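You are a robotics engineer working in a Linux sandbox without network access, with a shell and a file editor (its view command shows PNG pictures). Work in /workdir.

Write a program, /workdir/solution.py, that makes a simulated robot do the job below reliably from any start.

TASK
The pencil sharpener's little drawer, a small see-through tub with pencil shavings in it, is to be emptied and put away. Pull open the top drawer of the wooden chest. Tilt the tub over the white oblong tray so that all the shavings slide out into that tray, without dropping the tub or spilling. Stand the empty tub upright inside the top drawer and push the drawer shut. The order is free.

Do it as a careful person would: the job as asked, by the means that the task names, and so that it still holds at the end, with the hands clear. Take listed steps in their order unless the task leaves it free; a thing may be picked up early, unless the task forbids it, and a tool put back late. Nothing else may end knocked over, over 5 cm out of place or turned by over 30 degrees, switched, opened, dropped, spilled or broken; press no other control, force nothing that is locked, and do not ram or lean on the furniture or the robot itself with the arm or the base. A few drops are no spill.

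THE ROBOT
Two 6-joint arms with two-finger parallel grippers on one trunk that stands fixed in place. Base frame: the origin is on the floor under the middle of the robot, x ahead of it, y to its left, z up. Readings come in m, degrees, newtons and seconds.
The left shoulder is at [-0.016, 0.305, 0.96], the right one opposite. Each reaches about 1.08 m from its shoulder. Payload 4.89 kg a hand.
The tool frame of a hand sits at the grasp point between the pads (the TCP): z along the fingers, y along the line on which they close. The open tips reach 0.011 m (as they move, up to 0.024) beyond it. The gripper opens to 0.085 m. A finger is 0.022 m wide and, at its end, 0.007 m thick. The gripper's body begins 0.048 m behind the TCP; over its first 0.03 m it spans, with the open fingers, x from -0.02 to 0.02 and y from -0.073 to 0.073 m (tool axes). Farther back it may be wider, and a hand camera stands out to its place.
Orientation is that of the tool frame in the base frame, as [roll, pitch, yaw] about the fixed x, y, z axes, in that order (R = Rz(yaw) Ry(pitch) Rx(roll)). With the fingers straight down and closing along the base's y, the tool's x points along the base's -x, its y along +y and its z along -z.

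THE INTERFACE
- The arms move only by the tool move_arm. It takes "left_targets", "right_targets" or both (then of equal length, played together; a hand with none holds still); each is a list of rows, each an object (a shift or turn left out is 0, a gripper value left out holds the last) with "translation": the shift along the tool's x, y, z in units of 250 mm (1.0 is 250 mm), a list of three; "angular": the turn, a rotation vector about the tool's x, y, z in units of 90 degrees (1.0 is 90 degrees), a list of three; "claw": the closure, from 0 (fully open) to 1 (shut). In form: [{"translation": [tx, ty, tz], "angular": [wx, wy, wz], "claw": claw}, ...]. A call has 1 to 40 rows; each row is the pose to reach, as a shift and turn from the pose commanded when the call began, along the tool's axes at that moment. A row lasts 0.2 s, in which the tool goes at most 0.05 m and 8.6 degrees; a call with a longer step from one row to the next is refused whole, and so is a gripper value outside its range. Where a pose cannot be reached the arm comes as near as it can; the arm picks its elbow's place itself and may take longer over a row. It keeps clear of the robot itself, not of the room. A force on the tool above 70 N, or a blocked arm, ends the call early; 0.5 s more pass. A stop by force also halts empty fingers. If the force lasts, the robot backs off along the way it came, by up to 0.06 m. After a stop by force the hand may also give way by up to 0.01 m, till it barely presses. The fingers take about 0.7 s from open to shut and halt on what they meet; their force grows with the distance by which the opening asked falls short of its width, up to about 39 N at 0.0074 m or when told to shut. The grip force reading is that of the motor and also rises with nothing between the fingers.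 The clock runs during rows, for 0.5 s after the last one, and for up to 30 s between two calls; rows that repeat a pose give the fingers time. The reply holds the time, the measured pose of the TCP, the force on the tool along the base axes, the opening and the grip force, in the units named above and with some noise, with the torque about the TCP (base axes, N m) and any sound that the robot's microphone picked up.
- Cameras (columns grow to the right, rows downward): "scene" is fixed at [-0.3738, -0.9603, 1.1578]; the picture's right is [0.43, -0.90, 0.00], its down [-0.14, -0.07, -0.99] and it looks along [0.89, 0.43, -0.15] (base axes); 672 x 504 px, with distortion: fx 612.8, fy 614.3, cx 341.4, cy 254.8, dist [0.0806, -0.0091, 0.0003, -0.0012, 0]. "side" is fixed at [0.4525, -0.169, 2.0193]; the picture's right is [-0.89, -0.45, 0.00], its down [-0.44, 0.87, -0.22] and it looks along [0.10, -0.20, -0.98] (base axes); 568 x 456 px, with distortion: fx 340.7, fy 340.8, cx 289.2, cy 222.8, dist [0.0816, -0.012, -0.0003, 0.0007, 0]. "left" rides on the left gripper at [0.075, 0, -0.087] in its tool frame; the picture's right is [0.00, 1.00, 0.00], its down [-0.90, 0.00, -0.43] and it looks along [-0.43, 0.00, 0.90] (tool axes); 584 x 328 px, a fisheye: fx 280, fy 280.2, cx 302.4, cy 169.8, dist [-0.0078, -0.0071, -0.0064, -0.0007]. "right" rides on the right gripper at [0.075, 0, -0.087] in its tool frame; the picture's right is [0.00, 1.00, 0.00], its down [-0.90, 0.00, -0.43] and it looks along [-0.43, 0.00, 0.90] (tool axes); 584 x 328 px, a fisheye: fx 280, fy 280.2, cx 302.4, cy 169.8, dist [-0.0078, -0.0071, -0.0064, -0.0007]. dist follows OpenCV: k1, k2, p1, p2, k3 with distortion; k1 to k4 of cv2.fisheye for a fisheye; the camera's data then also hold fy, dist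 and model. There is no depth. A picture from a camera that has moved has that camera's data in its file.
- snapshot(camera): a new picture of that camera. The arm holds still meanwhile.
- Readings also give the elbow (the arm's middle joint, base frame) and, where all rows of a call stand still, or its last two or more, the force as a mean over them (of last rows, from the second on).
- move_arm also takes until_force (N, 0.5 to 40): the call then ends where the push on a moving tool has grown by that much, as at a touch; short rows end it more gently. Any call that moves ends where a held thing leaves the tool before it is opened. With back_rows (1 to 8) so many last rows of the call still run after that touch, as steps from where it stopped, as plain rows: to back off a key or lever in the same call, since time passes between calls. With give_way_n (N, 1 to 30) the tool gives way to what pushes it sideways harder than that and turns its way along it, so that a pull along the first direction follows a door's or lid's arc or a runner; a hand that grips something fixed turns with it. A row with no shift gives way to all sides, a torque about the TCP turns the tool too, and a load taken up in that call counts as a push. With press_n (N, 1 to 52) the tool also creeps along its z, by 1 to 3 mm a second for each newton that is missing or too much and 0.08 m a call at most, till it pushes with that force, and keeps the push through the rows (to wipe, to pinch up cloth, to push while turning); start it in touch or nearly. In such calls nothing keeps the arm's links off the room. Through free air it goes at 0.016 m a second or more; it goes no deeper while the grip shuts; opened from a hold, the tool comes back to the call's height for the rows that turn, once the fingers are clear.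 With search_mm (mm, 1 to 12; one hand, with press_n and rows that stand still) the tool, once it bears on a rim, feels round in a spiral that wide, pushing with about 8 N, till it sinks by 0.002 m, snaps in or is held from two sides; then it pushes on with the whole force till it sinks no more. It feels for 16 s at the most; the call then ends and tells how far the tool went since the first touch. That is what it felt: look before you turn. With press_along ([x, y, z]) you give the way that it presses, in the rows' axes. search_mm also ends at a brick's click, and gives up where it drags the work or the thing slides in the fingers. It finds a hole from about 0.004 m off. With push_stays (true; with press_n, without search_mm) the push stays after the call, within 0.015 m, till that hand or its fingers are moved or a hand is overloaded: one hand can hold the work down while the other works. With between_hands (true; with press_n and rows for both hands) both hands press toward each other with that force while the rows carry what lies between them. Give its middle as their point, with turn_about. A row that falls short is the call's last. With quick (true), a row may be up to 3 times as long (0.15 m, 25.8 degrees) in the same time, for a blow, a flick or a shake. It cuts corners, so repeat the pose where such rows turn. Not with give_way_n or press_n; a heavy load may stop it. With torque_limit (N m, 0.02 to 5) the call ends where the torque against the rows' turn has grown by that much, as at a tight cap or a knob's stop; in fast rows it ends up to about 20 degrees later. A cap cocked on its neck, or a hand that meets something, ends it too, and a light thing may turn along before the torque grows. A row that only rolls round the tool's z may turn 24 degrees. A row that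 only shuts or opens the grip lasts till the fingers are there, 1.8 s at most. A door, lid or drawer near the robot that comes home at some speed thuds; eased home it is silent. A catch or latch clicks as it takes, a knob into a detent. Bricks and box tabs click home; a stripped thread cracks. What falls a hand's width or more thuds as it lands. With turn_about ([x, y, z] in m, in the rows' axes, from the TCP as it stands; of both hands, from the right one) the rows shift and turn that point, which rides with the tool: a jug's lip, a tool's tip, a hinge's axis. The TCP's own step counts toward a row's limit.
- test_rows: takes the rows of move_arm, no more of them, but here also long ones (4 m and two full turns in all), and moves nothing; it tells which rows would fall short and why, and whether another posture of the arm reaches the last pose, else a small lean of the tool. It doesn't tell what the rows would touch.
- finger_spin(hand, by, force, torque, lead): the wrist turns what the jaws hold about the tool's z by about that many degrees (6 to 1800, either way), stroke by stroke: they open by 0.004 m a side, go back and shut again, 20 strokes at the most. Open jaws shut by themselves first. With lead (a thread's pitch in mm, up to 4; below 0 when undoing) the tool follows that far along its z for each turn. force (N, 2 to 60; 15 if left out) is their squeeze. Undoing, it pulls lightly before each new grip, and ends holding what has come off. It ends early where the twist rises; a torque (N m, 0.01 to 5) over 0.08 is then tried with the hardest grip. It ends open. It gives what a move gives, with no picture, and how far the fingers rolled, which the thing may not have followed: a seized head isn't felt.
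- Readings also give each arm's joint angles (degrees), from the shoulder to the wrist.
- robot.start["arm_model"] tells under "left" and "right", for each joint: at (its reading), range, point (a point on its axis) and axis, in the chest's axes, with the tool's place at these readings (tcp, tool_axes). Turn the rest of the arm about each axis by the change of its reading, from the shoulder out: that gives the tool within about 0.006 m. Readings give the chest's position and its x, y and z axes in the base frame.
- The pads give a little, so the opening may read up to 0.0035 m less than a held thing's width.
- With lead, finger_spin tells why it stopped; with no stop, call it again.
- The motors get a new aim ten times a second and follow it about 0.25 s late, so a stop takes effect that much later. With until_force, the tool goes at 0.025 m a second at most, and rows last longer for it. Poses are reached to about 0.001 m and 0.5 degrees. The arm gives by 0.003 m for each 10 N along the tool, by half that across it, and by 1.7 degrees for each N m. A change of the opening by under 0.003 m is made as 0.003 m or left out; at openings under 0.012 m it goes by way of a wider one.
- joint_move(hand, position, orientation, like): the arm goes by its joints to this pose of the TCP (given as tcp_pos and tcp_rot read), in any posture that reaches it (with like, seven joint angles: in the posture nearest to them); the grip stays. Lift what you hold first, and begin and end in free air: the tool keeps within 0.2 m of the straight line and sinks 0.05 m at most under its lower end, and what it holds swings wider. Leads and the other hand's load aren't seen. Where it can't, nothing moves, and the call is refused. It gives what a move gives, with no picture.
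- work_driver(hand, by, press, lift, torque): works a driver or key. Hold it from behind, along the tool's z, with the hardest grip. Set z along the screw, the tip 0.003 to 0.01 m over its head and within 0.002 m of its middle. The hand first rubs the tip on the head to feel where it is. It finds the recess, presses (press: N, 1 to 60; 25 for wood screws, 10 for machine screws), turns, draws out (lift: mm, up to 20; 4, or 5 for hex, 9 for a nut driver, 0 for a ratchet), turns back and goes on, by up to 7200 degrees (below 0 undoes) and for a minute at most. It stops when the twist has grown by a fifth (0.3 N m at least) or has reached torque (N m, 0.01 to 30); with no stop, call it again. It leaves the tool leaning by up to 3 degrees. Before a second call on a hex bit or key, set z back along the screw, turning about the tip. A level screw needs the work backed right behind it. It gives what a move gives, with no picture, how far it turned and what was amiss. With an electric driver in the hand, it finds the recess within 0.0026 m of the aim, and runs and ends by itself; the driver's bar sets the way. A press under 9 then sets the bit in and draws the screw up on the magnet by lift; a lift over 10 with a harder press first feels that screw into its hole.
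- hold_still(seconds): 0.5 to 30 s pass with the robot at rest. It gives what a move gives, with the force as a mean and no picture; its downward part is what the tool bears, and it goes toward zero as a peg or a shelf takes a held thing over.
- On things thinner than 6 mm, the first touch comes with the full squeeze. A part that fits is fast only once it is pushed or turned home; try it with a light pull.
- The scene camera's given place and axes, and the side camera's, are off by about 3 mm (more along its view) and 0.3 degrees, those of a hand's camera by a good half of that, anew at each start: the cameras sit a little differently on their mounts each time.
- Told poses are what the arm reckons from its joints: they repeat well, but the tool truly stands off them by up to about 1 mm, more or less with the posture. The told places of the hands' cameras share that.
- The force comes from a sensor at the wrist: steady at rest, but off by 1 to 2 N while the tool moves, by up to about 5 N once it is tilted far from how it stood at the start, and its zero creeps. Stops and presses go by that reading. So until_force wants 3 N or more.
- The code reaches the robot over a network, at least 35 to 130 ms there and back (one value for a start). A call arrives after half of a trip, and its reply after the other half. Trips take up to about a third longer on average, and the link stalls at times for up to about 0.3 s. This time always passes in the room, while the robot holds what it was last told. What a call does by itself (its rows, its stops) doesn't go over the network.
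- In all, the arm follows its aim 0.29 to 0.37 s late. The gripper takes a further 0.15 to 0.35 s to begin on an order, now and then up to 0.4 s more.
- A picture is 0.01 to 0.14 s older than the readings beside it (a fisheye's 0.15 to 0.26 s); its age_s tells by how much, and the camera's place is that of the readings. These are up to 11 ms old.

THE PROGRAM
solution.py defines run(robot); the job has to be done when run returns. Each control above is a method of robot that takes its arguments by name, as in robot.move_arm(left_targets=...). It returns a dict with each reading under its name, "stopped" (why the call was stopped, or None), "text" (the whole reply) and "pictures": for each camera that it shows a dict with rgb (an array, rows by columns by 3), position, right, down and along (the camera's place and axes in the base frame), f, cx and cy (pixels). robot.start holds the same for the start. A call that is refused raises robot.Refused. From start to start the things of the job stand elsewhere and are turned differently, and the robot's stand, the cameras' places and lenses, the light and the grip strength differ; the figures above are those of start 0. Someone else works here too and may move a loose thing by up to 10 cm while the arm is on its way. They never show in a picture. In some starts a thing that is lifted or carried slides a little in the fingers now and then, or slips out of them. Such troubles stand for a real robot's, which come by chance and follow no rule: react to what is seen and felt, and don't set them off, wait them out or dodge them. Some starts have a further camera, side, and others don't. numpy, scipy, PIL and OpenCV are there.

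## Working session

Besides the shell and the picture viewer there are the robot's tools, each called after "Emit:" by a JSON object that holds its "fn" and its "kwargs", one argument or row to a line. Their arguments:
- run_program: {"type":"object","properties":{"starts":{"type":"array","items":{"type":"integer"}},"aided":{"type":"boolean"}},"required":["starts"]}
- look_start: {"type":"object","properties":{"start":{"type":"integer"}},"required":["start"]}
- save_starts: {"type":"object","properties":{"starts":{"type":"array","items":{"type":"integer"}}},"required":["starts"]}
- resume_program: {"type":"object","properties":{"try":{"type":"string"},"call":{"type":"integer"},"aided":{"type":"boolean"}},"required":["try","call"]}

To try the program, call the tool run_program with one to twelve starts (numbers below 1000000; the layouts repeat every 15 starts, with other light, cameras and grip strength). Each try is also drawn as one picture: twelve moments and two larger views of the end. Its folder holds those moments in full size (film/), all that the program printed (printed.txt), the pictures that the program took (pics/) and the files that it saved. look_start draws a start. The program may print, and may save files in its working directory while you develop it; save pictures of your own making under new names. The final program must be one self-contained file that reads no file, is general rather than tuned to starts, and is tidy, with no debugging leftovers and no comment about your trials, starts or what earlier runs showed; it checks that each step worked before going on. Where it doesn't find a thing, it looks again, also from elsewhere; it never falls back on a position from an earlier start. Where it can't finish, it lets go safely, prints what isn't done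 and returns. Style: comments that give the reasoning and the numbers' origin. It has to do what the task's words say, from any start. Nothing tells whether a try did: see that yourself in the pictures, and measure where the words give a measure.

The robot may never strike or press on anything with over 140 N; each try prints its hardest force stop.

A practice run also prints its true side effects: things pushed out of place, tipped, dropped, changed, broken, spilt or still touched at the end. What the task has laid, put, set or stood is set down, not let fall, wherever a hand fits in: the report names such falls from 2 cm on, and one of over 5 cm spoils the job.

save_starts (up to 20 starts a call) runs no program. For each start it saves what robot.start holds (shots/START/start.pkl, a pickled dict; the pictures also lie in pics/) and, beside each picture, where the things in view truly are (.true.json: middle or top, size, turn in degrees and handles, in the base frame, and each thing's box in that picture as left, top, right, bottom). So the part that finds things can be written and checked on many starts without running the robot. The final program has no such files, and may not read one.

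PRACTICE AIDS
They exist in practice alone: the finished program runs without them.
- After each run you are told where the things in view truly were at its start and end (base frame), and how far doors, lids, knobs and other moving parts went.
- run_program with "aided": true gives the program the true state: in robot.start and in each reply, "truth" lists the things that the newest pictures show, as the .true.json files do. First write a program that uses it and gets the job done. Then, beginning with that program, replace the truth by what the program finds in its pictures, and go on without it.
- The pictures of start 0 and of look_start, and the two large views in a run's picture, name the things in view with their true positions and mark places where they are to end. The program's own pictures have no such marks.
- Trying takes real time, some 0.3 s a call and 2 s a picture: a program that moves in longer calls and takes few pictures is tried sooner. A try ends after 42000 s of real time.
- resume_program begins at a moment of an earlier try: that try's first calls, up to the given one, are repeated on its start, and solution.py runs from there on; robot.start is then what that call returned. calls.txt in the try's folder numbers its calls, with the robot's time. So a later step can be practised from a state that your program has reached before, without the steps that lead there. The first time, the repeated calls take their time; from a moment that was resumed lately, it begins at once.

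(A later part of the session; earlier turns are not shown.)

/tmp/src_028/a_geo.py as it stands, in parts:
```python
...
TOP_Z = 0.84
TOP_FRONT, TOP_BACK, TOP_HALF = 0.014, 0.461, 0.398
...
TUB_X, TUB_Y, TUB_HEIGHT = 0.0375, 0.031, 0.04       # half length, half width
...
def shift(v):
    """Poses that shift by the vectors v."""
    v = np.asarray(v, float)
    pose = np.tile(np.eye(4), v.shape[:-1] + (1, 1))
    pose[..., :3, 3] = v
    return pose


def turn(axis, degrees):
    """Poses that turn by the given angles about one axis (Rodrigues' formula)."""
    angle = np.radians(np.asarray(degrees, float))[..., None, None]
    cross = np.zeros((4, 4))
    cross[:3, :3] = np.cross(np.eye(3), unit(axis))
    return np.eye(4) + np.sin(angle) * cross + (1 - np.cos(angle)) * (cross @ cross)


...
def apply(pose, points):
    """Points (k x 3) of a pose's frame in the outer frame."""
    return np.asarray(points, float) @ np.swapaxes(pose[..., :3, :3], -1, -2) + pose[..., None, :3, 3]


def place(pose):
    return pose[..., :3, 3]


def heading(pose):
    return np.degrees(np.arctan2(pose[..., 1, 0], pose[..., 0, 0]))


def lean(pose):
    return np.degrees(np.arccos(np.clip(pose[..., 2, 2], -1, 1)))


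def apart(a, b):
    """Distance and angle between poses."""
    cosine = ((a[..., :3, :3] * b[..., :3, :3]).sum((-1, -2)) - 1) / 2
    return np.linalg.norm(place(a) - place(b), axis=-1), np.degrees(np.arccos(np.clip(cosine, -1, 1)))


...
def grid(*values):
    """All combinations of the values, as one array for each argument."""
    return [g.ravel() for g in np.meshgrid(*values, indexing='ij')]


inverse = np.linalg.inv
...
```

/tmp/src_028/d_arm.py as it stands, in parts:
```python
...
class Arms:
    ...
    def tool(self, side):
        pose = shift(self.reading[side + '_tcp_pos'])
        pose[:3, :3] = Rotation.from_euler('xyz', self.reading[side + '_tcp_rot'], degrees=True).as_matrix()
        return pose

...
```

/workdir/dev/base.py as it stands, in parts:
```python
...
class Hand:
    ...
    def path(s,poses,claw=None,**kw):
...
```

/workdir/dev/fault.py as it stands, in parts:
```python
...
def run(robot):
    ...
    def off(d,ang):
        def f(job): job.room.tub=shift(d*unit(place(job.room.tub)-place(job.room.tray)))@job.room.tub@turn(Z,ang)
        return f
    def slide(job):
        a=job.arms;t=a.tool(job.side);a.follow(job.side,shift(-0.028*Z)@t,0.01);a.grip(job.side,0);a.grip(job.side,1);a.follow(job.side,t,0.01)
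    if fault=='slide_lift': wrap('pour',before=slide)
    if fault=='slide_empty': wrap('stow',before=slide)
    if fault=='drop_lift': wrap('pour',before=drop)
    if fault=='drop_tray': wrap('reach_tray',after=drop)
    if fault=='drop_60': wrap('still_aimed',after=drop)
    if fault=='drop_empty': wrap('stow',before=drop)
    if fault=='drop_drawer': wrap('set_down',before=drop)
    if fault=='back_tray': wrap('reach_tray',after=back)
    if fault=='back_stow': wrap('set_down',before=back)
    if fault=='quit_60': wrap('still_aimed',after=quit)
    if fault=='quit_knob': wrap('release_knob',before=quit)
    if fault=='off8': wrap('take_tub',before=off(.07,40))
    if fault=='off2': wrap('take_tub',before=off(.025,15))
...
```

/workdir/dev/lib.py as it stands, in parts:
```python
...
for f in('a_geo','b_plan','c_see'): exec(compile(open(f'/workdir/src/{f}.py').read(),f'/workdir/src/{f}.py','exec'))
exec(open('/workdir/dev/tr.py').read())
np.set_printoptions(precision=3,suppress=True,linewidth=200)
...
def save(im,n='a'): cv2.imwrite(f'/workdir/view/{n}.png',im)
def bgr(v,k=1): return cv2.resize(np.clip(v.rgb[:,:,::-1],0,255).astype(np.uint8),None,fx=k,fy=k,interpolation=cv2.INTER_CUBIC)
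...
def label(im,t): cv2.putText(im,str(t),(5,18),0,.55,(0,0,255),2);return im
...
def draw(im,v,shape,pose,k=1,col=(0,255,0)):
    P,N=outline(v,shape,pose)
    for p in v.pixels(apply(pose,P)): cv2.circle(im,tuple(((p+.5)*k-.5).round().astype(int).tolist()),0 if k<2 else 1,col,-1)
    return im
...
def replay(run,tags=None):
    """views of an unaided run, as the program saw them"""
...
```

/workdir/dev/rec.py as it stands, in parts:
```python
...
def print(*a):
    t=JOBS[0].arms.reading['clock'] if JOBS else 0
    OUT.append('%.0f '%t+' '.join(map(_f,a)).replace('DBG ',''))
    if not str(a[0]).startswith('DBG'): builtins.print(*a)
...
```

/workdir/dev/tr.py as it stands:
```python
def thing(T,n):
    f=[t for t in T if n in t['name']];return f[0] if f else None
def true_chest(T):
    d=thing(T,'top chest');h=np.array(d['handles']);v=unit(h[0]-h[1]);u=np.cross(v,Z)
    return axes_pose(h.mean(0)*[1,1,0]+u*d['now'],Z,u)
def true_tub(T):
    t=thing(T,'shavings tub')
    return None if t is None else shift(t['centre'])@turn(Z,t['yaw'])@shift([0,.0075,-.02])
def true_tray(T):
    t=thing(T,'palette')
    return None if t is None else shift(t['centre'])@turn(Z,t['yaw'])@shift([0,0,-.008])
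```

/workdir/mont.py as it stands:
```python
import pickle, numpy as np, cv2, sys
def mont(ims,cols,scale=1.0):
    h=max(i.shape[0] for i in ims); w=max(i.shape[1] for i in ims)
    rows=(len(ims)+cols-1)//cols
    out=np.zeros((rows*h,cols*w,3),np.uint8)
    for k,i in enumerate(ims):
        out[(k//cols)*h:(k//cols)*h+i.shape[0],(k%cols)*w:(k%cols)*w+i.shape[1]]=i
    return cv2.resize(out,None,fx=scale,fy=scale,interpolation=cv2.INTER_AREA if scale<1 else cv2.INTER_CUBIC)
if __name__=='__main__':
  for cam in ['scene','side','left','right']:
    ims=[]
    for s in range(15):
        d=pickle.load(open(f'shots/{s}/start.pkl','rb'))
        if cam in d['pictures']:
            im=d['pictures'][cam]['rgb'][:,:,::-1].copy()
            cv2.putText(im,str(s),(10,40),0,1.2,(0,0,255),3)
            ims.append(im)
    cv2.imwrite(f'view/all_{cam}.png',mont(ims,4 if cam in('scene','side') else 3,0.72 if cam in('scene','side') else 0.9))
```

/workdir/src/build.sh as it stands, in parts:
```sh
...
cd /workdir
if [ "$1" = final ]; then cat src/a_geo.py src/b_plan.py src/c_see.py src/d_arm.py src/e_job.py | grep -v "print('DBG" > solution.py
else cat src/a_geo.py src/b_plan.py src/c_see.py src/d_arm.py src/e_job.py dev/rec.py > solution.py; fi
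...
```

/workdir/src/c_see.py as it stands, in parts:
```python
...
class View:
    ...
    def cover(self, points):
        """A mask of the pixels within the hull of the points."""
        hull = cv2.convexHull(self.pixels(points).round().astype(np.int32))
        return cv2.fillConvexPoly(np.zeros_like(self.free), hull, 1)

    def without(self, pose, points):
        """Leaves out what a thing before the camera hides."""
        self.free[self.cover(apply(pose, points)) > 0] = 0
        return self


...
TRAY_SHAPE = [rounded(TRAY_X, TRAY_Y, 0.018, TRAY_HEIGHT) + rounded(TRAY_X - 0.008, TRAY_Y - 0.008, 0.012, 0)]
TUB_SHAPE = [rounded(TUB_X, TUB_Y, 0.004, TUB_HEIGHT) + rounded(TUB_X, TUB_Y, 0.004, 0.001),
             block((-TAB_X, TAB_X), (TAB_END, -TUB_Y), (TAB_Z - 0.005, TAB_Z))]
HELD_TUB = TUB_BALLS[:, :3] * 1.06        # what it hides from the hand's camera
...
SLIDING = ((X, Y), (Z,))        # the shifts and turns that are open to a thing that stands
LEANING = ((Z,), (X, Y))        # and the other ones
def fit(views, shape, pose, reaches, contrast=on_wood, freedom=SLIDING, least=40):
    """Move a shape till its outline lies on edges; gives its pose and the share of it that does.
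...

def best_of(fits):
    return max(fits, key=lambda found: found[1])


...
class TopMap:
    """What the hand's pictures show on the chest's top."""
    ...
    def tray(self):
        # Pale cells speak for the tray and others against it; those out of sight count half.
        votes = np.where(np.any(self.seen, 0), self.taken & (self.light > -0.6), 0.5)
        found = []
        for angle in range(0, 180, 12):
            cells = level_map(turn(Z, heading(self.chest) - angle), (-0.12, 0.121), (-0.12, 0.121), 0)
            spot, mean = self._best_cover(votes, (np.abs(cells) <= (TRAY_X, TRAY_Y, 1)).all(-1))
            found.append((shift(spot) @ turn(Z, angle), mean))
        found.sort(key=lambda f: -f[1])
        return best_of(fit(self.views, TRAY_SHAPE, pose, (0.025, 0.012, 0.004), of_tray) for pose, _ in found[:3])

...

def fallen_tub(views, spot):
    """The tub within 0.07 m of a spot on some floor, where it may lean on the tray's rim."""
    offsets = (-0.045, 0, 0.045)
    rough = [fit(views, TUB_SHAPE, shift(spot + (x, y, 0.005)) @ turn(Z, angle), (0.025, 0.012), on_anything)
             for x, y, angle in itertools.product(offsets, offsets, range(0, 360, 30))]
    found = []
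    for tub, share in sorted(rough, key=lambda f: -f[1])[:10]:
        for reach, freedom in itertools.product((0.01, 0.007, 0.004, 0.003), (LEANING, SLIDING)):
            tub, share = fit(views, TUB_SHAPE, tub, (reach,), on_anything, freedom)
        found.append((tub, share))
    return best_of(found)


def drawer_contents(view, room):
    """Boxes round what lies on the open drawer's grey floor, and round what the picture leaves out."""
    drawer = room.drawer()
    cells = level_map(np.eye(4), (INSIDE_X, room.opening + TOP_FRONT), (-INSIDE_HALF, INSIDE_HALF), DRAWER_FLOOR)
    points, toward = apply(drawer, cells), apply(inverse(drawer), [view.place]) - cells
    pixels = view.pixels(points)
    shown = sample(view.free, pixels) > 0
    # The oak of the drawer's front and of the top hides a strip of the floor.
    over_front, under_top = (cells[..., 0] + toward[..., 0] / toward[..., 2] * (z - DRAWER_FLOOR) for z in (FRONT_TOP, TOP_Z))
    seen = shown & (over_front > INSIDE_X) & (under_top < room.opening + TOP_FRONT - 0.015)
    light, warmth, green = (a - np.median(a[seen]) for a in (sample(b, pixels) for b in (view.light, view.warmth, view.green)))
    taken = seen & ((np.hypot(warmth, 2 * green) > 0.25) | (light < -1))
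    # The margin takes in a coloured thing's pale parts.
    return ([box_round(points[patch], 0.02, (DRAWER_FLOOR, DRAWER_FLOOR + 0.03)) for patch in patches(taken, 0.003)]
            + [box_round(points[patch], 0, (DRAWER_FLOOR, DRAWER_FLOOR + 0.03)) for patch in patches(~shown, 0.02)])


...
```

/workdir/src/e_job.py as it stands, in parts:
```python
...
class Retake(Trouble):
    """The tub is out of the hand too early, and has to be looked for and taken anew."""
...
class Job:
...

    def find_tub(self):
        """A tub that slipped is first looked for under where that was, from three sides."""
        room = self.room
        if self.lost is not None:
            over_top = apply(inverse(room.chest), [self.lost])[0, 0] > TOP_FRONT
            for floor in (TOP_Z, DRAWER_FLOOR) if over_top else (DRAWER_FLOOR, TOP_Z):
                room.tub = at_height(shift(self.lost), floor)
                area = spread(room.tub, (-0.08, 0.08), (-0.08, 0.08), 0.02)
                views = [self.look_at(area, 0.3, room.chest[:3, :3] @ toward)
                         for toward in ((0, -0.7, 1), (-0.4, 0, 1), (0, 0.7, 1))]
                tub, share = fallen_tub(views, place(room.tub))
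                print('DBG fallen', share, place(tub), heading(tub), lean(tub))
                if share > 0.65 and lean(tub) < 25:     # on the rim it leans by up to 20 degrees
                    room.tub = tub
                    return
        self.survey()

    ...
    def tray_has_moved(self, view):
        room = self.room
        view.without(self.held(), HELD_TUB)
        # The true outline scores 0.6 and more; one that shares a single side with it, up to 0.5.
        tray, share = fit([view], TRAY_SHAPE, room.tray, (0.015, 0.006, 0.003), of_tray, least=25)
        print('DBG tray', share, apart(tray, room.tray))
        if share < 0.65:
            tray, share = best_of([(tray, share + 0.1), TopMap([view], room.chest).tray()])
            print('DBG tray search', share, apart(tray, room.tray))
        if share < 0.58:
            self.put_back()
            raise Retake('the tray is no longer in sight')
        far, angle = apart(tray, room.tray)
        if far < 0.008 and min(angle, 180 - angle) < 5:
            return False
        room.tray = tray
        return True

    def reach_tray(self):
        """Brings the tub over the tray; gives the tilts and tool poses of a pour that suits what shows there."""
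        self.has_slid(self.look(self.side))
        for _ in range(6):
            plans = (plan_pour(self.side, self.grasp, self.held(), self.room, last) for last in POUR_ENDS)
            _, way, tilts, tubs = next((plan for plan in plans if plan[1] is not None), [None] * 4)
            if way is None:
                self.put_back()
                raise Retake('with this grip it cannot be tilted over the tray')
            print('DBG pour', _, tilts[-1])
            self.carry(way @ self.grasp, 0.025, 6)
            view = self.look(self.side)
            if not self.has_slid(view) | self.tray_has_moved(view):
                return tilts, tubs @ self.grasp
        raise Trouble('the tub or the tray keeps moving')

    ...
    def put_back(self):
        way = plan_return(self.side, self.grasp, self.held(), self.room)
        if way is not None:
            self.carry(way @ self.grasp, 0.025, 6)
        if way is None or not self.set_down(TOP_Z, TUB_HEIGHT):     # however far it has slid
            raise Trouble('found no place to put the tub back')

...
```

Emit:
{"fn": "run_program", "kwargs": {
  "starts": [30,31,32,34,35,36,37,38,40,41,42,44],
  "aided": true
}}

```text
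start 30: the program ran to its end; ended at 187 s after 80 calls; force stops 0; side effects: none; picture: runs/032_start30/film.png
truly, at the start (base frame, m): top chest drawer middle [0.724, -0.582, 0.734], slid to 0.0 (shut 0.0, open 0.343); shavings tub middle [0.523, -0.851, 0.86], turned 163.0 degrees; palette tray middle [0.815, -0.707, 0.848], turned -67.0 degrees
truly, at the end (base frame, m): top chest drawer middle [0.724, -0.582, 0.734], slid to 0.0 (shut 0.0, open 0.343); shavings tub middle [0.818, -0.477, 0.737], turned -30.0 degrees; palette tray middle [0.815, -0.707, 0.848], turned -67.0 degrees
truly, parts that move: top chest drawer slides from 0 (shut) to 343 (open) mm: 0 at the start, 0 to 228.9 on the way, 0 at the end; second chest drawer slides from 0 (shut) to 343 (open) mm: 0 at the start, 0 to 0 on the way, 0 at the end; third chest drawer slides from 0 (shut) to 343 (open) mm: -0 at the start, -0 to -0 on the way, -0 at the end; pencil tin lid turns from 0 (shut) to 104 (open) degrees: 104 at the start, 104 to 104 on the way, 104 at the end
FAULT drop_tray
Taking the tub anew: it slipped out of the jaws
The tub is emptied and stands in the shut drawer.

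start 31: the program ran to its end; ended at 222 s after 87 calls; force stops 0; side effects: none; picture: runs/032_start31/film.png
truly, at the start (base frame, m): top chest drawer middle [0.923, 0.1, 0.734], slid to 0.0 (shut 0.0, open 0.343); shavings tub middle [0.849, -0.213, 0.86], turned 56.0 degrees; palette tray middle [0.86, 0.0, 0.848], turned 76.0 degrees
truly, at the end (base frame, m): top chest drawer middle [0.923, 0.1, 0.734], slid to -0.0 (shut 0.0, open 0.343); shavings tub middle [1.013, 0.091, 0.737], turned 45.0 degrees; palette tray middle [0.86, 0.0, 0.848], turned 76.0 degrees
truly, parts that move: top chest drawer slides from 0 (shut) to 343 (open) mm: 0 at the start, 0 to 300.1 on the way, -0 at the end; second chest drawer slides from 0 (shut) to 343 (open) mm: 0 at the start, 0 to 0 on the way, 0 at the end; third chest drawer slides from 0 (shut) to 343 (open) mm: -0 at the start, -0 to -0 on the way, -0 at the end
FAULT drop_tray
Taking the tub anew: it slipped out of the jaws
The tub is emptied and stands in the shut drawer.

start 32: the program ran to its end; ended at 179 s after 75 calls; force stops 0; side effects: none; picture: runs/032_start32/film.png
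truly, at the start (base frame, m): top chest drawer middle [0.923, 0.15, 0.734], slid to 0.0 (shut 0.0, open 0.343); shavings tub middle [1.051, -0.149, 0.86], turned 28.0 degrees; palette tray middle [0.882, 0.118, 0.848], turned 110.0 degrees
truly, at the end (base frame, m): top chest drawer middle [0.626, 0.15, 0.734], slid to 0.2973 (shut 0.0, open 0.343); shavings tub middle [0.889, 0.161, 0.869], turned 48.0 degrees; palette tray middle [0.882, 0.118, 0.848], turned 110.0 degrees; top chest drawer inside top [0.684, 0.15, 0.717], turned -90.0 degrees
truly, parts that move: top chest drawer slides from 0 (shut) to 343 (open) mm: 0 at the start, 0 to 297.3 on the way, 297.3 at the end; second chest drawer slides from 0 (shut) to 343 (open) mm: 0 at the start, 0 to 0 on the way, 0 at the end; third chest drawer slides from 0 (shut) to 343 (open) mm: -0 at the start, -0 to -0 on the way, -0 at the end
FAULT drop_empty
Taking the tub anew: it slipped out of the jaws
Stopped: found no tray, or no upright tub, on the chest
Not done: standing it upright in the top drawer; pushing the drawer shut

start 34: the program ran to its end; ended at 166 s after 65 calls; force stops 0; side effects: none; picture: runs/032_start34/film.png
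truly, at the start (base frame, m): top chest drawer middle [0.873, 0.15, 0.734], slid to 0.0 (shut 0.0, open 0.343); shavings tub middle [0.951, -0.183, 0.86], turned -153.0 degrees; palette tray middle [1.044, 0.045, 0.848], turned 84.0 degrees
truly, at the end (base frame, m): top chest drawer middle [0.873, 0.15, 0.734], slid to -0.0 (shut 0.0, open 0.343); shavings tub middle [0.859, 0.328, 0.737], turned -76.0 degrees; palette tray middle [1.044, 0.045, 0.848], turned 84.0 degrees
truly, parts that move: top chest drawer slides from 0 (shut) to 343 (open) mm: 0 at the start, 0 to 299.4 on the way, -0 at the end; second chest drawer slides from 0 (shut) to 343 (open) mm: 0 at the start, 0 to 0 on the way, 0 at the end; third chest drawer slides from 0 (shut) to 343 (open) mm: -0 at the start, -0 to -0 on the way, -0 at the end; pencil tin lid turns from 0 (shut) to 104 (open) degrees: 104 at the start, 104 to 104 on the way, 104 at the end
FAULT slide_lift
The tub is emptied and stands in the shut drawer.

start 35: the program ran to its end; ended at 217 s after 84 calls; force stops 0; side effects: shavings tub tipped; picture: runs/032_start35/film.png
truly, at the start (base frame, m): top chest drawer middle [0.923, 0.1, 0.734], slid to 0.0 (shut 0.0, open 0.343); shavings tub middle [0.82, -0.239, 0.86], turned -156.0 degrees; palette tray middle [0.96, 0.015, 0.848], turned 15.0 degrees
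truly, at the end (base frame, m): top chest drawer middle [0.923, 0.1, 0.734], slid to 0.0 (shut 0.0, open 0.343); shavings tub middle [0.865, 0.347, 0.737], turned 30.0 degrees; palette tray middle [0.96, 0.015, 0.848], turned 15.0 degrees
truly, parts that move: top chest drawer slides from 0 (shut) to 343 (open) mm: 0 at the start, 0 to 300.3 on the way, 0 at the end; second chest drawer slides from 0 (shut) to 343 (open) mm: 0 at the start, 0 to 0 on the way, 0 at the end; third chest drawer slides from 0 (shut) to 343 (open) mm: -0 at the start, -0 to -0 on the way, -0 at the end; pencil tin lid turns from 0 (shut) to 104 (open) degrees: 104 at the start, 104 to 104 on the way, 104 at the end
FAULT drop_empty
Taking the tub anew: it slipped out of the jaws
The tub is emptied and stands in the shut drawer.

start 36: the program ran to its end; ended at 214 s after 84 calls; force stops 0; side effects: none; picture: runs/032_start36/film.png
truly, at the start (base frame, m): top chest drawer middle [0.873, 0.1, 0.734], slid to 0.0 (shut 0.0, open 0.343); shavings tub middle [0.894, -0.104, 0.86], turned -121.0 degrees; palette tray middle [0.893, 0.075, 0.848], turned -158.0 degrees
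truly, at the end (base frame, m): top chest drawer middle [0.873, 0.1, 0.734], slid to 0.0 (shut 0.0, open 0.343); shavings tub middle [0.854, 0.342, 0.737], turned -75.0 degrees; palette tray middle [0.894, 0.074, 0.848], turned -158.0 degrees
truly, parts that move: top chest drawer slides from 0 (shut) to 343 (open) mm: 0 at the start, 0 to 299.3 on the way, 0 at the end; second chest drawer slides from 0 (shut) to 343 (open) mm: 0 at the start, 0 to 0 on the way, 0 at the end; third chest drawer slides from 0 (shut) to 343 (open) mm: -0 at the start, -0 to -0 on the way, -0 at the end
FAULT drop_empty
Taking the tub anew: it slipped out of the jaws
The tub is emptied and stands in the shut drawer.

start 37: the program ran to its end; ended at 164 s after 68 calls; force stops 0; side effects: none; picture: runs/032_start37/film.png
truly, at the start (base frame, m): top chest drawer middle [0.823, 0.1, 0.734], slid to 0.0 (shut 0.0, open 0.343); shavings tub middle [1.029, -0.252, 0.86], turned 13.0 degrees; palette tray middle [0.9, 0.043, 0.848], turned 50.0 degrees
truly, at the end (base frame, m): top chest drawer middle [0.823, 0.1, 0.734], slid to 0.0 (shut 0.0, open 0.343); shavings tub middle [0.801, 0.343, 0.737], turned 103.0 degrees; palette tray middle [0.9, 0.043, 0.848], turned 50.0 degrees
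truly, parts that move: top chest drawer slides from 0 (shut) to 343 (open) mm: 0 at the start, 0 to 296.8 on the way, 0 at the end; second chest drawer slides from 0 (shut) to 343 (open) mm: 0 at the start, 0 to 0 on the way, 0 at the end; third chest drawer slides from 0 (shut) to 343 (open) mm: -0 at the start, -0 to -0 on the way, -0 at the end
FAULT slide_lift
The tub is emptied and stands in the shut drawer.

start 38: the program ran to its end; ended at 214 s after 86 calls; force stops 0; side effects: none; picture: runs/032_start38/film.png
truly, at the start (base frame, m): top chest drawer middle [0.923, 0.15, 0.734], slid to 0.0 (shut 0.0, open 0.343); shavings tub middle [0.796, -0.074, 0.86], turned 179.0 degrees; palette tray middle [0.932, -0.048, 0.848], turned -85.0 degrees
truly, at the end (base frame, m): top chest drawer middle [0.923, 0.15, 0.734], slid to 0.0 (shut 0.0, open 0.343); shavings tub middle [0.969, 0.096, 0.737], turned 150.0 degrees; palette tray middle [0.932, -0.048, 0.848], turned -85.0 degrees
truly, parts that move: top chest drawer slides from 0 (shut) to 343 (open) mm: 0 at the start, 0 to 298.1 on the way, 0 at the end; second chest drawer slides from 0 (shut) to 343 (open) mm: 0 at the start, 0 to 0 on the way, 0 at the end; third chest drawer slides from 0 (shut) to 343 (open) mm: -0 at the start, -0 to -0 on the way, -0 at the end; pencil tin lid turns from 0 (shut) to 104 (open) degrees: 104 at the start, 104 to 104 on the way, 104 at the end
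FAULT drop_half
Taking the tub anew: it slipped out of the jaws
The tub is emptied and stands in the shut drawer.

start 40: the program ran to its end; ended at 221 s after 89 calls; force stops 0; side effects: none; picture: runs/032_start40/film.png
truly, at the start (base frame, m): top chest drawer middle [0.923, 0.15, 0.734], slid to 0.0 (shut 0.0, open 0.343); shavings tub middle [1.015, -0.133, 0.86], turned 18.0 degrees; palette tray middle [0.924, 0.064, 0.848], turned -171.0 degrees
truly, at the end (base frame, m): top chest drawer middle [0.923, 0.15, 0.734], slid to 0.0 (shut 0.0, open 0.343); shavings tub middle [0.898, 0.393, 0.737], turned 106.0 degrees; palette tray middle [0.924, 0.064, 0.848], turned -170.0 degrees
truly, parts that move: top chest drawer slides from 0 (shut) to 343 (open) mm: 0 at the start, 0 to 296.5 on the way, 0 at the end; second chest drawer slides from 0 (shut) to 343 (open) mm: 0 at the start, 0 to 0 on the way, 0 at the end; third chest drawer slides from 0 (shut) to 343 (open) mm: -0 at the start, -0 to -0 on the way, -0 at the end
FAULT slide_empty
Taking the tub anew: with this grip it does not go into the drawer
The tub is emptied and stands in the shut drawer.

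start 41: the program ran to its end; ended at 174 s after 70 calls; force stops 0; side effects: none; picture: runs/032_start41/film.png
truly, at the start (base frame, m): top chest drawer middle [0.973, 0.1, 0.734], slid to 0.0 (shut 0.0, open 0.343); shavings tub middle [0.9, -0.249, 0.86], turned 130.0 degrees; palette tray middle [0.958, 0.036, 0.848], turned 55.0 degrees
truly, at the end (base frame, m): top chest drawer middle [0.973, 0.1, 0.734], slid to -0.0 (shut 0.0, open 0.343); shavings tub middle [0.956, 0.316, 0.737], turned -164.0 degrees; palette tray middle [0.958, 0.036, 0.848], turned 55.0 degrees
truly, parts that move: top chest drawer slides from 0 (shut) to 343 (open) mm: 0 at the start, 0 to 296.8 on the way, -0 at the end; second chest drawer slides from 0 (shut) to 343 (open) mm: 0 at the start, 0 to 0 on the way, 0 at the end; third chest drawer slides from 0 (shut) to 343 (open) mm: -0 at the start, -0 to -0 on the way, -0 at the end; pencil tin lid turns from 0 (shut) to 104 (open) degrees: 104 at the start, 104 to 104 on the way, 104 at the end
FAULT drop_tray
The tub is emptied and stands in the shut drawer.

start 42: the program ran to its end; ended at 281 s after 144 calls; force stops 0; side effects: palette was pushed out of place; picture: runs/032_start42/film.png
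truly, at the start (base frame, m): top chest drawer middle [0.823, 0.1, 0.734], slid to 0.0 (shut 0.0, open 0.343); shavings tub middle [0.79, -0.069, 0.86], turned 61.0 degrees; palette tray middle [0.972, -0.147, 0.848], turned 104.0 degrees
truly, at the end (base frame, m): top chest drawer middle [0.527, 0.1, 0.734], slid to 0.2965 (shut 0.0, open 0.343); shavings tub middle [0.789, -0.074, 0.86], turned 65.0 degrees; palette tray middle [1.052, -0.223, 0.848], turned 84.0 degrees; top chest drawer inside top [0.584, 0.1, 0.717], turned -90.0 degrees
truly, parts that move: top chest drawer slides from 0 (shut) to 343 (open) mm: 0 at the start, 0 to 296.5 on the way, 296.5 at the end; second chest drawer slides from 0 (shut) to 343 (open) mm: 0 at the start, 0 to 0 on the way, 0 at the end; third chest drawer slides from 0 (shut) to 343 (open) mm: -0 at the start, -0 to -0 on the way, -0 at the end
FAULT drop_half
Taking the tub anew: the tray is no longer in sight
Taking the tub anew: the tray is no longer in sight
Taking the tub anew: the tray is no longer in sight
Taking the tub anew: the tray is no longer in sight
Taking the tub anew: the tray is no longer in sight
Stopped: the tub got away too often
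Not done: emptying the tub into the tray; standing it upright in the top drawer; pushing the drawer shut

start 44: the program ran to its end; ended at 204 s after 82 calls; force stops 0; side effects: shavings tub was dropped, not set down; picture: runs/032_start44/film.png
truly, at the start (base frame, m): top chest drawer middle [0.15, -0.973, 0.734], slid to 0.0 (shut 0.0, open 0.343); shavings tub middle [0.057, -0.866, 0.86], turned 101.0 degrees; palette tray middle [0.154, -1.128, 0.848], turned 86.0 degrees
truly, at the end (base frame, m): top chest drawer middle [0.15, -0.973, 0.734], slid to 0.0 (shut 0.0, open 0.343); shavings tub middle [0.322, -0.946, 0.737], turned -89.0 degrees; palette tray middle [0.154, -1.128, 0.848], turned 86.0 degrees
truly, parts that move: top chest drawer slides from 0 (shut) to 343 (open) mm: 0 at the start, 0 to 219.9 on the way, 0 at the end; second chest drawer slides from 0 (shut) to 343 (open) mm: 0 at the start, 0 to 0 on the way, 0 at the end; third chest drawer slides from 0 (shut) to 343 (open) mm: -0 at the start, -0 to -0 on the way, -0 at the end
FAULT drop_drawer
Taking the tub anew: it slipped out of the jaws
The tub is emptied and stands in the shut drawer.
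```

```bash
cd /workdir; for s in 32 35; do echo == $s; grep -A40 "Taking" runs/032_start$s/out.txt | cut -c1-130; done; echo == 42; sed -n 9,28p runs/032_start42/out.txt | cut -c1-130; echo == 40; grep -B5 Taking runs/032_start40/out.txt; grep -h fallen runs/032*/out.txt | cut -c1-100; grep -h touch runs/032*/out.txt | tr '\n' ';'
python3 - <<'E'
import sys;sys.path.insert(0,'dev')
from lib import *
ims=[]
for s in (32,35):
    L=[l for l in replay(f'032_start{s}') if l[0]=='find_tub'][:3]
    for t,c,v,r in L: ims.append(label(bgr(v),f"{s} {t} {r['clock']:.0f}"))
L=[l for l in replay('032_start35') if l[0]=='stow'][-3:]
for t,c,v,r in L: ims.append(label(bgr(v),f"35 {t} {r['clock']:.0f}"))
L=[l for l in replay('032_start42') if l[0] in('reach_tray','survey')][4:]
for t,c,v,r in (L[1],L[2],L[5]): ims.append(label(draw(bgr(v),v,TRAY_SHAPE,r['room'].tray),f"42 {t} {r['clock']:.0f}"))
save(mont(ims,3,.85))
E
```

```text
== 32
104 Taking the tub anew: it slipped out of the jaws
104 <<run_path>.HandView object at 0x7f801a5a4c80>
123 fallen 0.529 (0.877 0.060 0.830) -70.572 6.074
141 fallen 0.395 (0.826 0.045 0.726) -158.393 23.106
157 survey 0.856 0.0000
163 survey 0.830 0.0000
169 survey 0.832 0.0000
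175 survey 0.823 0.0000
175 Stopped: found no tray, or no upright tub, on the chest
179 Not done: standing it upright in the top drawer; pushing the drawer shut
== 35
100 Taking the tub anew: it slipped out of the jaws
100 <<run_path>.HandView object at 0x7fd729f31d90>
127 fallen 0.763 (0.994 0.0085 0.843) -20.852 2.141
127 pick 1.015 right 90.000 118.000
144 near 0.802 0.0003 179.296
144 pick 1.086 right -90.000 118.000
147 near 0.806 0.0002 0.070
153 at None 0.735 (0.0009 0.141)
155 grip 0.077 40.200
158 held 0.888 0.0008 -0.186 0.077
158 stow 0.153 3
164 held 0.792 0.0005 -2.442 0.077
176 touch True 0.0001
182 stands 0.452 (0.0010 0.0000)
200 knob grip 0.034 (-2.100 1.300 1.900)
208 REPLY left 0.034 ['heard: click']
208 pushed -0.0006 heard: click
212 opening felt 0.0000 seen -0.0010 0.543
217 The tub is emptied and stands in the shut drawer.
== 42
66 near 0.630 0.0014 0.141
71 at None 0.738 (0.0003 0.0000)
73 grip 0.076 29.800
76 held 0.965 0.0001 -0.063 0.076
76 pour 0.425 140.000
86 held 0.627 0.024 -2.823 0.077
86 tray 0.234 (0.033 1.312)
86 tray search 0.852 (0.048 16.920)
86 pour 0.937 140.000
89 held 0.801 0.031 -3.682 0.077
89 tray 0.047 (0.0184 10.680)
89 tray search 0.512 (0.068 2.802)
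97 touch True 0.0031
102 Taking the tub anew: the tray is no longer in sight
102 <<run_path>.HandView object at 0x7f340e1b8870>
110 survey 0.622 0.487
110 pick 1.260 right -90.000 134.000
118 near 0.628 0.0013 0.352
123 at None 0.718 (0.0006 0.211)
125 grip 0.076 30.800
== 40
96 held 0.988 0.0005 -0.563 0.079
96 left 0.0000
109 held 0.913 0.0053 -7.355 0.078
109 stow inf 3
117 touch True 0.0023
123 Taking the tub anew: with this grip it does not go into the drawer
90 fallen 0.742 (0.814 -0.733 0.844) 138.110 0.886
114 fallen 0.854 (0.850 0.032 0.843) 50.314 0.629
123 fallen 0.529 (0.877 0.060 0.830) -70.572 6.074
141 fallen 0.395 (0.826 0.045 0.726) -158.393 23.106
127 fallen 0.763 (0.994 0.0085 0.843) -20.852 2.141
127 fallen 0.937 (0.853 0.159 0.851) -110.802 12.874
99 fallen 0.823 (0.915 -0.067 0.842) 171.071 1.399
132 fallen 0.762 (0.332 -0.715 0.717) -108.723 1.348
155 touch True 0.0012;182 touch True 0.0024;125 touch True 0.0001;176 touch True 0.0001;174 touch True 0.0008;131 touch True 0.0036;175 touch True -0.0009;117 touch True 0.0023;178 touch True 0.0004;133 touch True 0.0054;97 touch True 0.0031;140 touch True 0.0013;183 touch True 0.0003;226 touch True 0.0007;269 touch True 0.0009;172 touch True 0.0017;
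```

View /workdir/view/a.png

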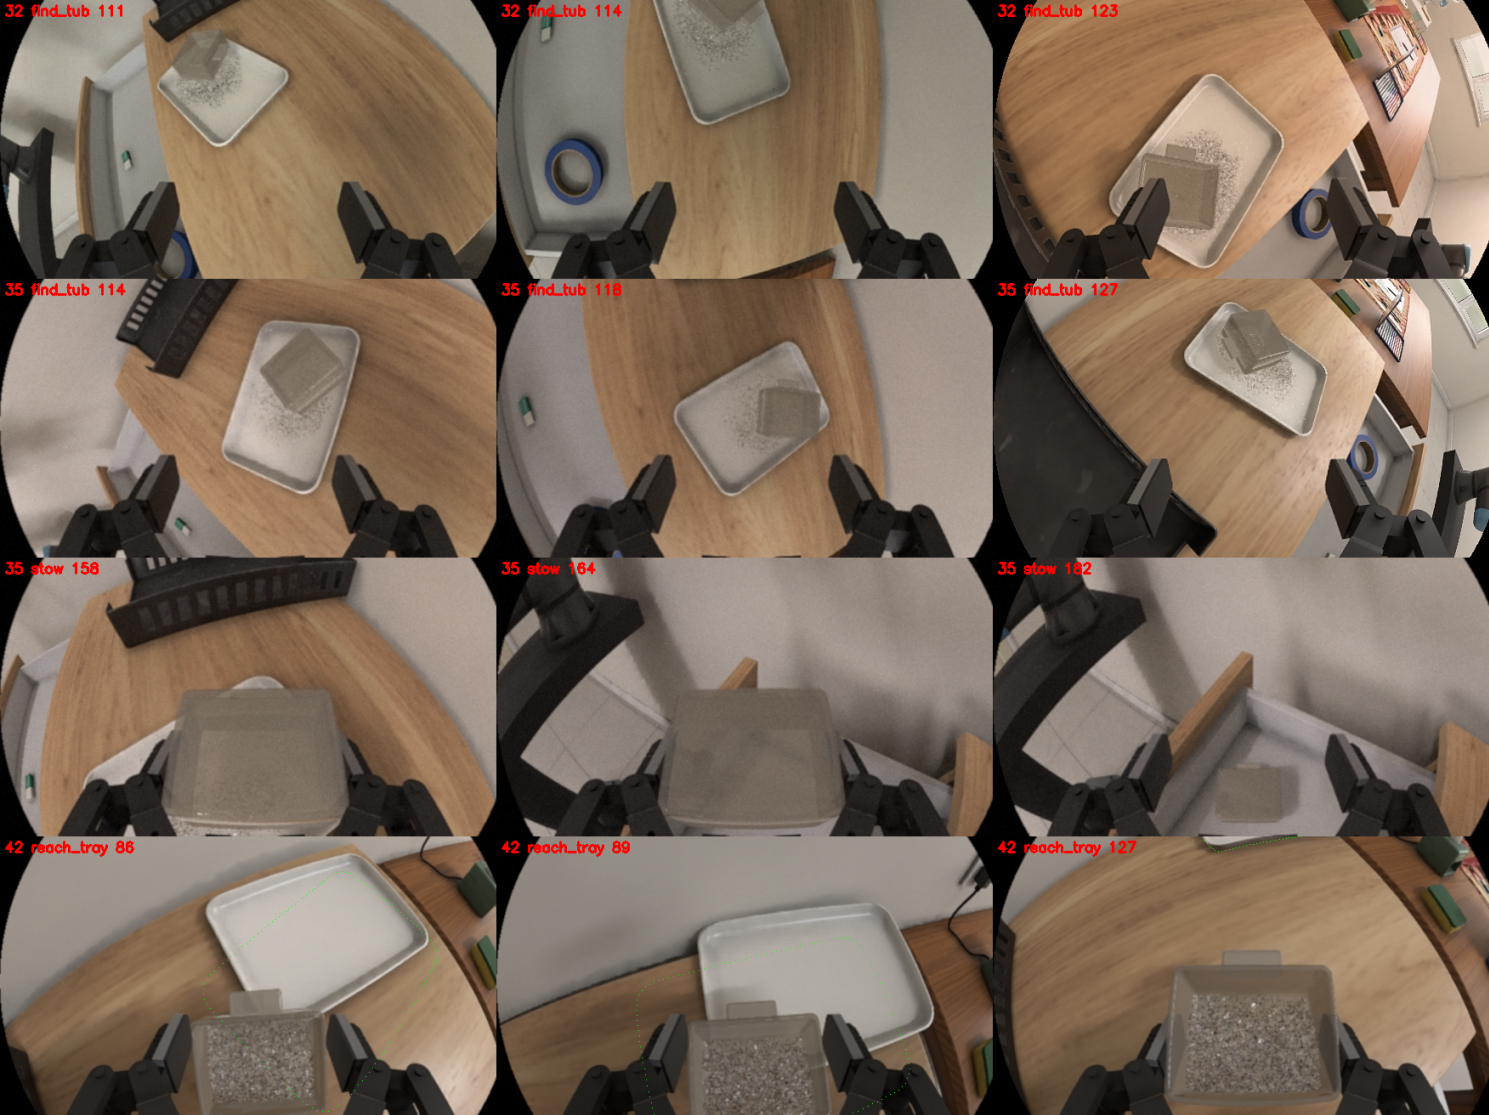

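```bash
cd /workdir; grep -B6 Taking runs/032_start32/out.txt | cut -c1-330; sed -n 28,60p runs/032_start42/out.txt | grep "tray\|survey" | cut -c1-100; cat > dev/t_tray2.py <<'E'
import sys;sys.path.insert(0,'/workdir/dev')
from lib import *
import os
R=[];F=[];rng=np.random.default_rng(0)
for d in sorted(glob.glob('/workdir/runs/02[689]*'))+['032_start42','031_start27']:
    n=os.path.basename(d)
    for t,c,v,r in replay(n,('reach_tray','still_aimed')):
        room=r['room'];held=v.tool@inverse(r['grasp'])
        if np.linalg.norm((place(held)-place(room.tray))[:2])>.13: continue
        v.without(held,HELD_TUB)
        w=copy.copy(v);w.free=v.free&v.cover(apply(room.chest,[p for p in np.column_stack(grid(np.linspace(TOP_FRONT,TOP_BACK,12),np.linspace(-TOP_HALF,TOP_HALF,20),[TOP_Z])) if (apply(room.chest,[p])[0]-v.place)@v.axes[2]>0]))
        a,b=(fit([u],TRAY_SHAPE,room.tray,(.015,.006,.003),of_tray,least=25) for u in (v,w))
        R.append((a[1],b[1],apart(a[0],room.tray)[0],apart(b[0],room.tray)[0],n,t,r['clock']))
        for k in range(4):
            an=rng.choice([0,90,180,270,rng.uniform(0,360)]);p=room.tray@turn(Z,an)@shift(rng.uniform(.04,.1)*X)@turn(Z,-an)
            a,b=(fit([u],TRAY_SHAPE,p,(.015,.006,.003),of_tray,least=25) for u in (v,w))
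            F.append((a[1],b[1],apart(a[0],p)[0],apart(b[0],p)[0],t=='reach_tray'))
for r in sorted(R)[:14]: print(np.array(r[:4]),*r[4:])
F=np.array(F)
for m in (1,0):
  G=F[F[:,4]==m]
  for k in (0,1): print(m,k,'false',np.percentile(G[:,k],[50,90,99,100]),'stayed',np.sort(G[G[:,2+k]<.008,k])[-6:],len(G))
E
python3 dev/t_tray2.py
```

```text
80 held 0.983 0.0005 0.397 0.079
80 tray 0.748 (0.0040 0.843)
84 aimed 0.721
84 held 0.966 0.0007 -1.222 0.079
95 held 0.988 0.0006 0.116 0.079
95 left 0.0000
104 Taking the tub anew: it slipped out of the jaws
131 tray 0.379 (0.0033 0.468)
131 tray search 0.479 (0.0033 0.468)
145 Taking the tub anew: the tray is no longer in sight
153 survey 0.627 0.472
175 tray 0.371 (0.0034 0.562)
175 tray search 0.471 (0.0034 0.562)
188 Taking the tub anew: the tray is no longer in sight
196 survey 0.632 0.490
218 tray 0.366 (0.0036 0.187)
218 tray search 0.471 (0.026 0.094)
[0.047 0.022 0.018 0.013] 032_start42 reach_tray 88.7
[0.191 0.157 0.031 0.028] 031_start27 reach_tray 90.1
[0.251 0.181 0.033 0.027] 032_start42 reach_tray 85.7
[0.366 0.    0.004 0.   ] 032_start42 reach_tray 217.6
[0.371 0.    0.004 0.   ] 032_start42 reach_tray 260.7
[0.371 0.    0.003 0.   ] 032_start42 reach_tray 174.7
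[0.379 0.    0.003 0.   ] 032_start42 reach_tray 131.4
[0.541 0.541 0.009 0.009] 028_start162 still_aimed 86.4
[0.601 0.601 0.012 0.012] 026_start147 still_aimed 87.7
[0.623 0.623 0.006 0.006] 026_start140 reach_tray 74.0
[0.684 0.684 0.002 0.002] 029_start21700 reach_tray 82.7
[0.715 0.715 0.005 0.005] 028_start159 reach_tray 93.0
[0.717 0.885 0.006 0.006] 028_start153 reach_tray 81.8
[0.728 0.749 0.001 0.001] 029_start6249 still_aimed 89.9
1 0 false [0.237 0.401 0.536 0.561] stayed [0.231 0.236 0.238 0.27  0.281 0.315] 184
1 1 false [0.236 0.472 0.594 0.617] stayed [0.281 0.315 0.48  0.547 0.551 0.59 ] 184
0 0 false [0.236 0.617 0.854 0.861] stayed [0.062 0.067 0.093 0.176 0.248 0.851] 152
0 1 false [0.233 0.617 0.854 0.861] stayed [0.054 0.062 0.067 0.093 0.248 0.851] 152
```

```bash
cd /workdir; python3 - <<'E'
def sub(p,a,b):
    s=open(p).read();assert s.count(a)==1,(a,s.count(a));open(p,'w').write(s.replace(a,b))
def between(p,a,b,new):
    s=open(p).read();i=s.index(a);j=s.index(b,i);open(p,'w').write(s[:i]+new+s[j:])
C,J,B='src/c_see.py','src/e_job.py','src/b_plan.py'
between(C,'def fallen_tub','def drawer_contents','''def fallen_tub(views, spot):
    """The tub within 0.11 m of a spot on some floor, where it may lean on the tray's rim or lie on any face."""
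    offsets = np.linspace(-0.09, 0.09, 5)
    found = [fit(views, TUB_SHAPE, shift(spot + (x, y, 0.005)) @ turn(Z, angle), (0.025, 0.012), on_anything)
             for x, y, angle in itertools.product(offsets, offsets, range(0, 180, 30))]
    flips = shift(np.tile(TUB_HEIGHT / 2 * Z, (24, 1)))
    flips[:, :3, :3] = Rotation.create_group('O').as_matrix()       # the 24 ways in which a box can lie
    found = [(tub @ flip @ shift(-TUB_HEIGHT / 2 * Z), share) for tub, share in ranked(found)[:3] for flip in flips]
    for count, reach in ((72, 0.012), (24, 0.008), (10, 0.004), (5, 0.003)):
        for freedom in (LEANING, SLIDING):
            found = [fit(views, TUB_SHAPE, tub, (reach,), on_anything, freedom) for tub, _ in ranked(found)[:count]]
    return best_of(found)


''')
sub(C,'''def best_of(fits):
    return max(fits, key=lambda found: found[1])
''','''def ranked(fits):
    return sorted(fits, key=lambda found: -found[1])


def best_of(fits):
    return ranked(fits)[0]
''')
sub(C,'''        found.sort(key=lambda f: -f[1])
''','')
sub(C,'for pose, _ in found[:3])','for pose, _ in ranked(found)[:3])')
between(J,'        # The true outline scores','    def reach_tray','''        # The true outline scores 0.6 and more, or 0.37 where the wall is behind it. One that
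        # shares a single side with it scores up to 0.55, but drifts off along that side.
        tray, share = fit([view], TRAY_SHAPE, room.tray, (0.015, 0.006, 0.003), of_tray, least=25)
        print('DBG tray', share, apart(tray, room.tray))
        if share < 0.65:
            elsewhere = TopMap([view], room.chest).tray()
            print('DBG tray search', elsewhere[1], apart(elsewhere[0], room.tray))
            if elsewhere[1] > max(share + 0.1, 0.58):
                tray, share = elsewhere
        far, angle = apart(tray, room.tray)
        moved = far > 0.008 or min(angle, 180 - angle) > 5
        if share < (0.5 if moved else 0.33):
            self.put_back()
            raise Retake('the tray is no longer in sight')
        if moved:
            room.tray = tray
        return moved

''')
E
cat > dev/t_fall.py <<'E'
import sys;sys.path.insert(0,'/workdir/dev')
from lib import *
import os
for d in sorted(glob.glob('/workdir/runs/03[12]*'))[int(sys.argv[1])::2]:
    L=list(replay(os.path.basename(d),('find_tub',)))
    for k in range(0,len(L),3):
        t0=time.time();tub,sh=fallen_tub([l[2] for l in L[k:k+3]],place(L[k][3]['room'].tub))
        print(d[-11:],'%.2f'%sh,place(tub),'%.0f lean %.0f  %.0fs'%(heading(tub),lean(tub),time.time()-t0),flush=True)
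E
python3 dev/t_fall.py 0 & python3 dev/t_fall.py 1; wait
```

```text
031_start18 0.91 [ 0.968 -0.275  0.852] 167 lean 20  20s
031_start22 0.89 [ 1.024 -0.233  0.842] 6 lean 3  23s
031_start21 0.89 [ 0.602 -0.13   0.74 ] -178 lean 96  22s
031_start24 0.92 [ 0.412 -0.566  0.716] -104 lean 11  20s
031_start25 0.82 [0.94  0.018 0.853] 100 lean 13  20s
032_start30 0.74 [ 0.814 -0.732  0.843] 138 lean 1  22s
032_start31 0.85 [0.85  0.032 0.843] 50 lean 0  19s
032_start32 0.52 [0.855 0.131 0.855] -144 lean 65  20s
032_start36 0.94 [0.853 0.159 0.851] -111 lean 13  22s
032_start32 0.48 [0.861 0.16  0.746] 33 lean 69  21s
032_start38 0.82 [ 0.915 -0.067  0.842] 171 lean 2  23s
032_start35 0.78 [0.995 0.008 0.885] -20 lean 177  23s
032_start44 0.76 [ 0.332 -0.715  0.716] -109 lean 1  10s
```

```bash
cd /workdir; python3 - <<'E'
def between(p,a,b,new):
    s=open(p).read();i=s.index(a);j=s.index(b,i);open(p,'w').write(s[:i]+new+s[j:])
between('src/c_see.py','def fallen_tub','def drawer_contents','''def smoky(views, tub):
    """The share of the pixels within its outline that have the tub's warmth: 0.07 on grey, 0.2 on oak."""
    warmth = np.concatenate([view.warmth[view.cover(apply(tub, TUB_SHAPE[0])) & view.free > 0] for view in views])
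    return ((warmth > 0.03) & (warmth < 0.28)).sum() / max(len(warmth), 1000)


def fallen_tub(views, spot):
    """The tub within 0.12 m of a spot on some floor, where it may lean on the tray's rim or lie on any face."""
    x, y = grid(*[np.linspace(-0.1, 0.1, 9)] * 2)
    places = [(tub, smoky(views, tub)) for tub in shift(spot + np.column_stack([x, y, 0 * x + 0.005]))]
    found = [fit(views, TUB_SHAPE, tub @ turn(Z, angle), (0.025, 0.012), on_anything)
             for tub, _ in ranked(places)[:5] for angle in range(0, 180, 30)]
    flips = shift(np.tile(TUB_HEIGHT / 2 * Z, (24, 1)))
    flips[:, :3, :3] = Rotation.create_group('O').as_matrix()       # the 24 ways in which a box can lie
    found = [(tub @ flip @ shift(-TUB_HEIGHT / 2 * Z), share) for tub, share in ranked(found)[:3] for flip in flips]
    for (count, reach), freedom in itertools.product(((72, 0.012), (24, 0.008), (10, 0.004), (5, 0.003)), (LEANING, SLIDING)):
        found = [fit(views, TUB_SHAPE, tub, (reach,), on_anything, freedom) for tub, _ in ranked(found)[:count]]
    return best_of((tub, share * smoky(views, tub)) for tub, share in found)


''')
s=open('dev/t_fall.py').read().replace("'%.2f'%sh,","'%.2f %.2f'%(sh,smoky([l[2] for l in L[k:k+3]],tub)),")
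s+='''        for off in ((.0,.2,0),(0,-.2,0)):
            tub,sh=fallen_tub([l[2] for l in L[k:k+3]],place(L[k][3]['room'].tub)+L[k][3]['room'].chest[:3,:3]@off);print('    false %.2f'%sh,end='')
        print()
'''
open('dev/t_fall.py','w').write(s)
E
python3 dev/t_fall.py 0 >/tmp/s0.txt & python3 dev/t_fall.py 1; wait; cat /tmp/s0.txt
```

```text
031_start18 0.84 0.93 [ 0.968 -0.276  0.852] 167 lean 20  13s
    false 0.09    false 0.32
031_start21 0.66 0.92 [ 0.63  -0.001  0.718] -159 lean 1  10s
    false 0.03    false 0.17
031_start25 0.76 0.93 [0.941 0.018 0.853] 99 lean 14  9s
    false 0.34    false 0.35
032_start31 0.73 0.85 [0.85  0.032 0.843] 51 lean 1  9s
    false 0.44    false 0.56
032_start36 0.91 0.97 [0.853 0.159 0.85 ] -111 lean 13  13s
    false 0.47    false 0.29
032_start38 0.77 0.94 [ 0.915 -0.067  0.842] 171 lean 2  8s
    false 0.17    false 0.14
032_start44 0.68 0.90 [ 0.332 -0.715  0.716] -109 lean 1  6s
    false 0.43    false 0.21
031_start22 0.66 0.70 [ 1.025 -0.229  0.84 ] 6 lean 2  9s
    false 0.05    false 0.29
031_start24 0.62 0.88 [ 0.512 -0.469  0.757] 177 lean 173  8s
    false 0.11    false 0.13
032_start30 0.71 0.96 [ 0.814 -0.732  0.844] 138 lean 2  10s
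    false 0.41    false 0.48
032_start32 0.79 0.98 [0.883 0.166 0.851] 49 lean 3  8s
    false 0.73    false 0.46
032_start32 0.27 0.60 [0.866 0.167 0.741] -44 lean 99  10s
    false 0.50    false 0.09
032_start35 0.75 0.97 [0.995 0.008 0.885] -20 lean 177  12s
    false 0.75    false 0.44
```

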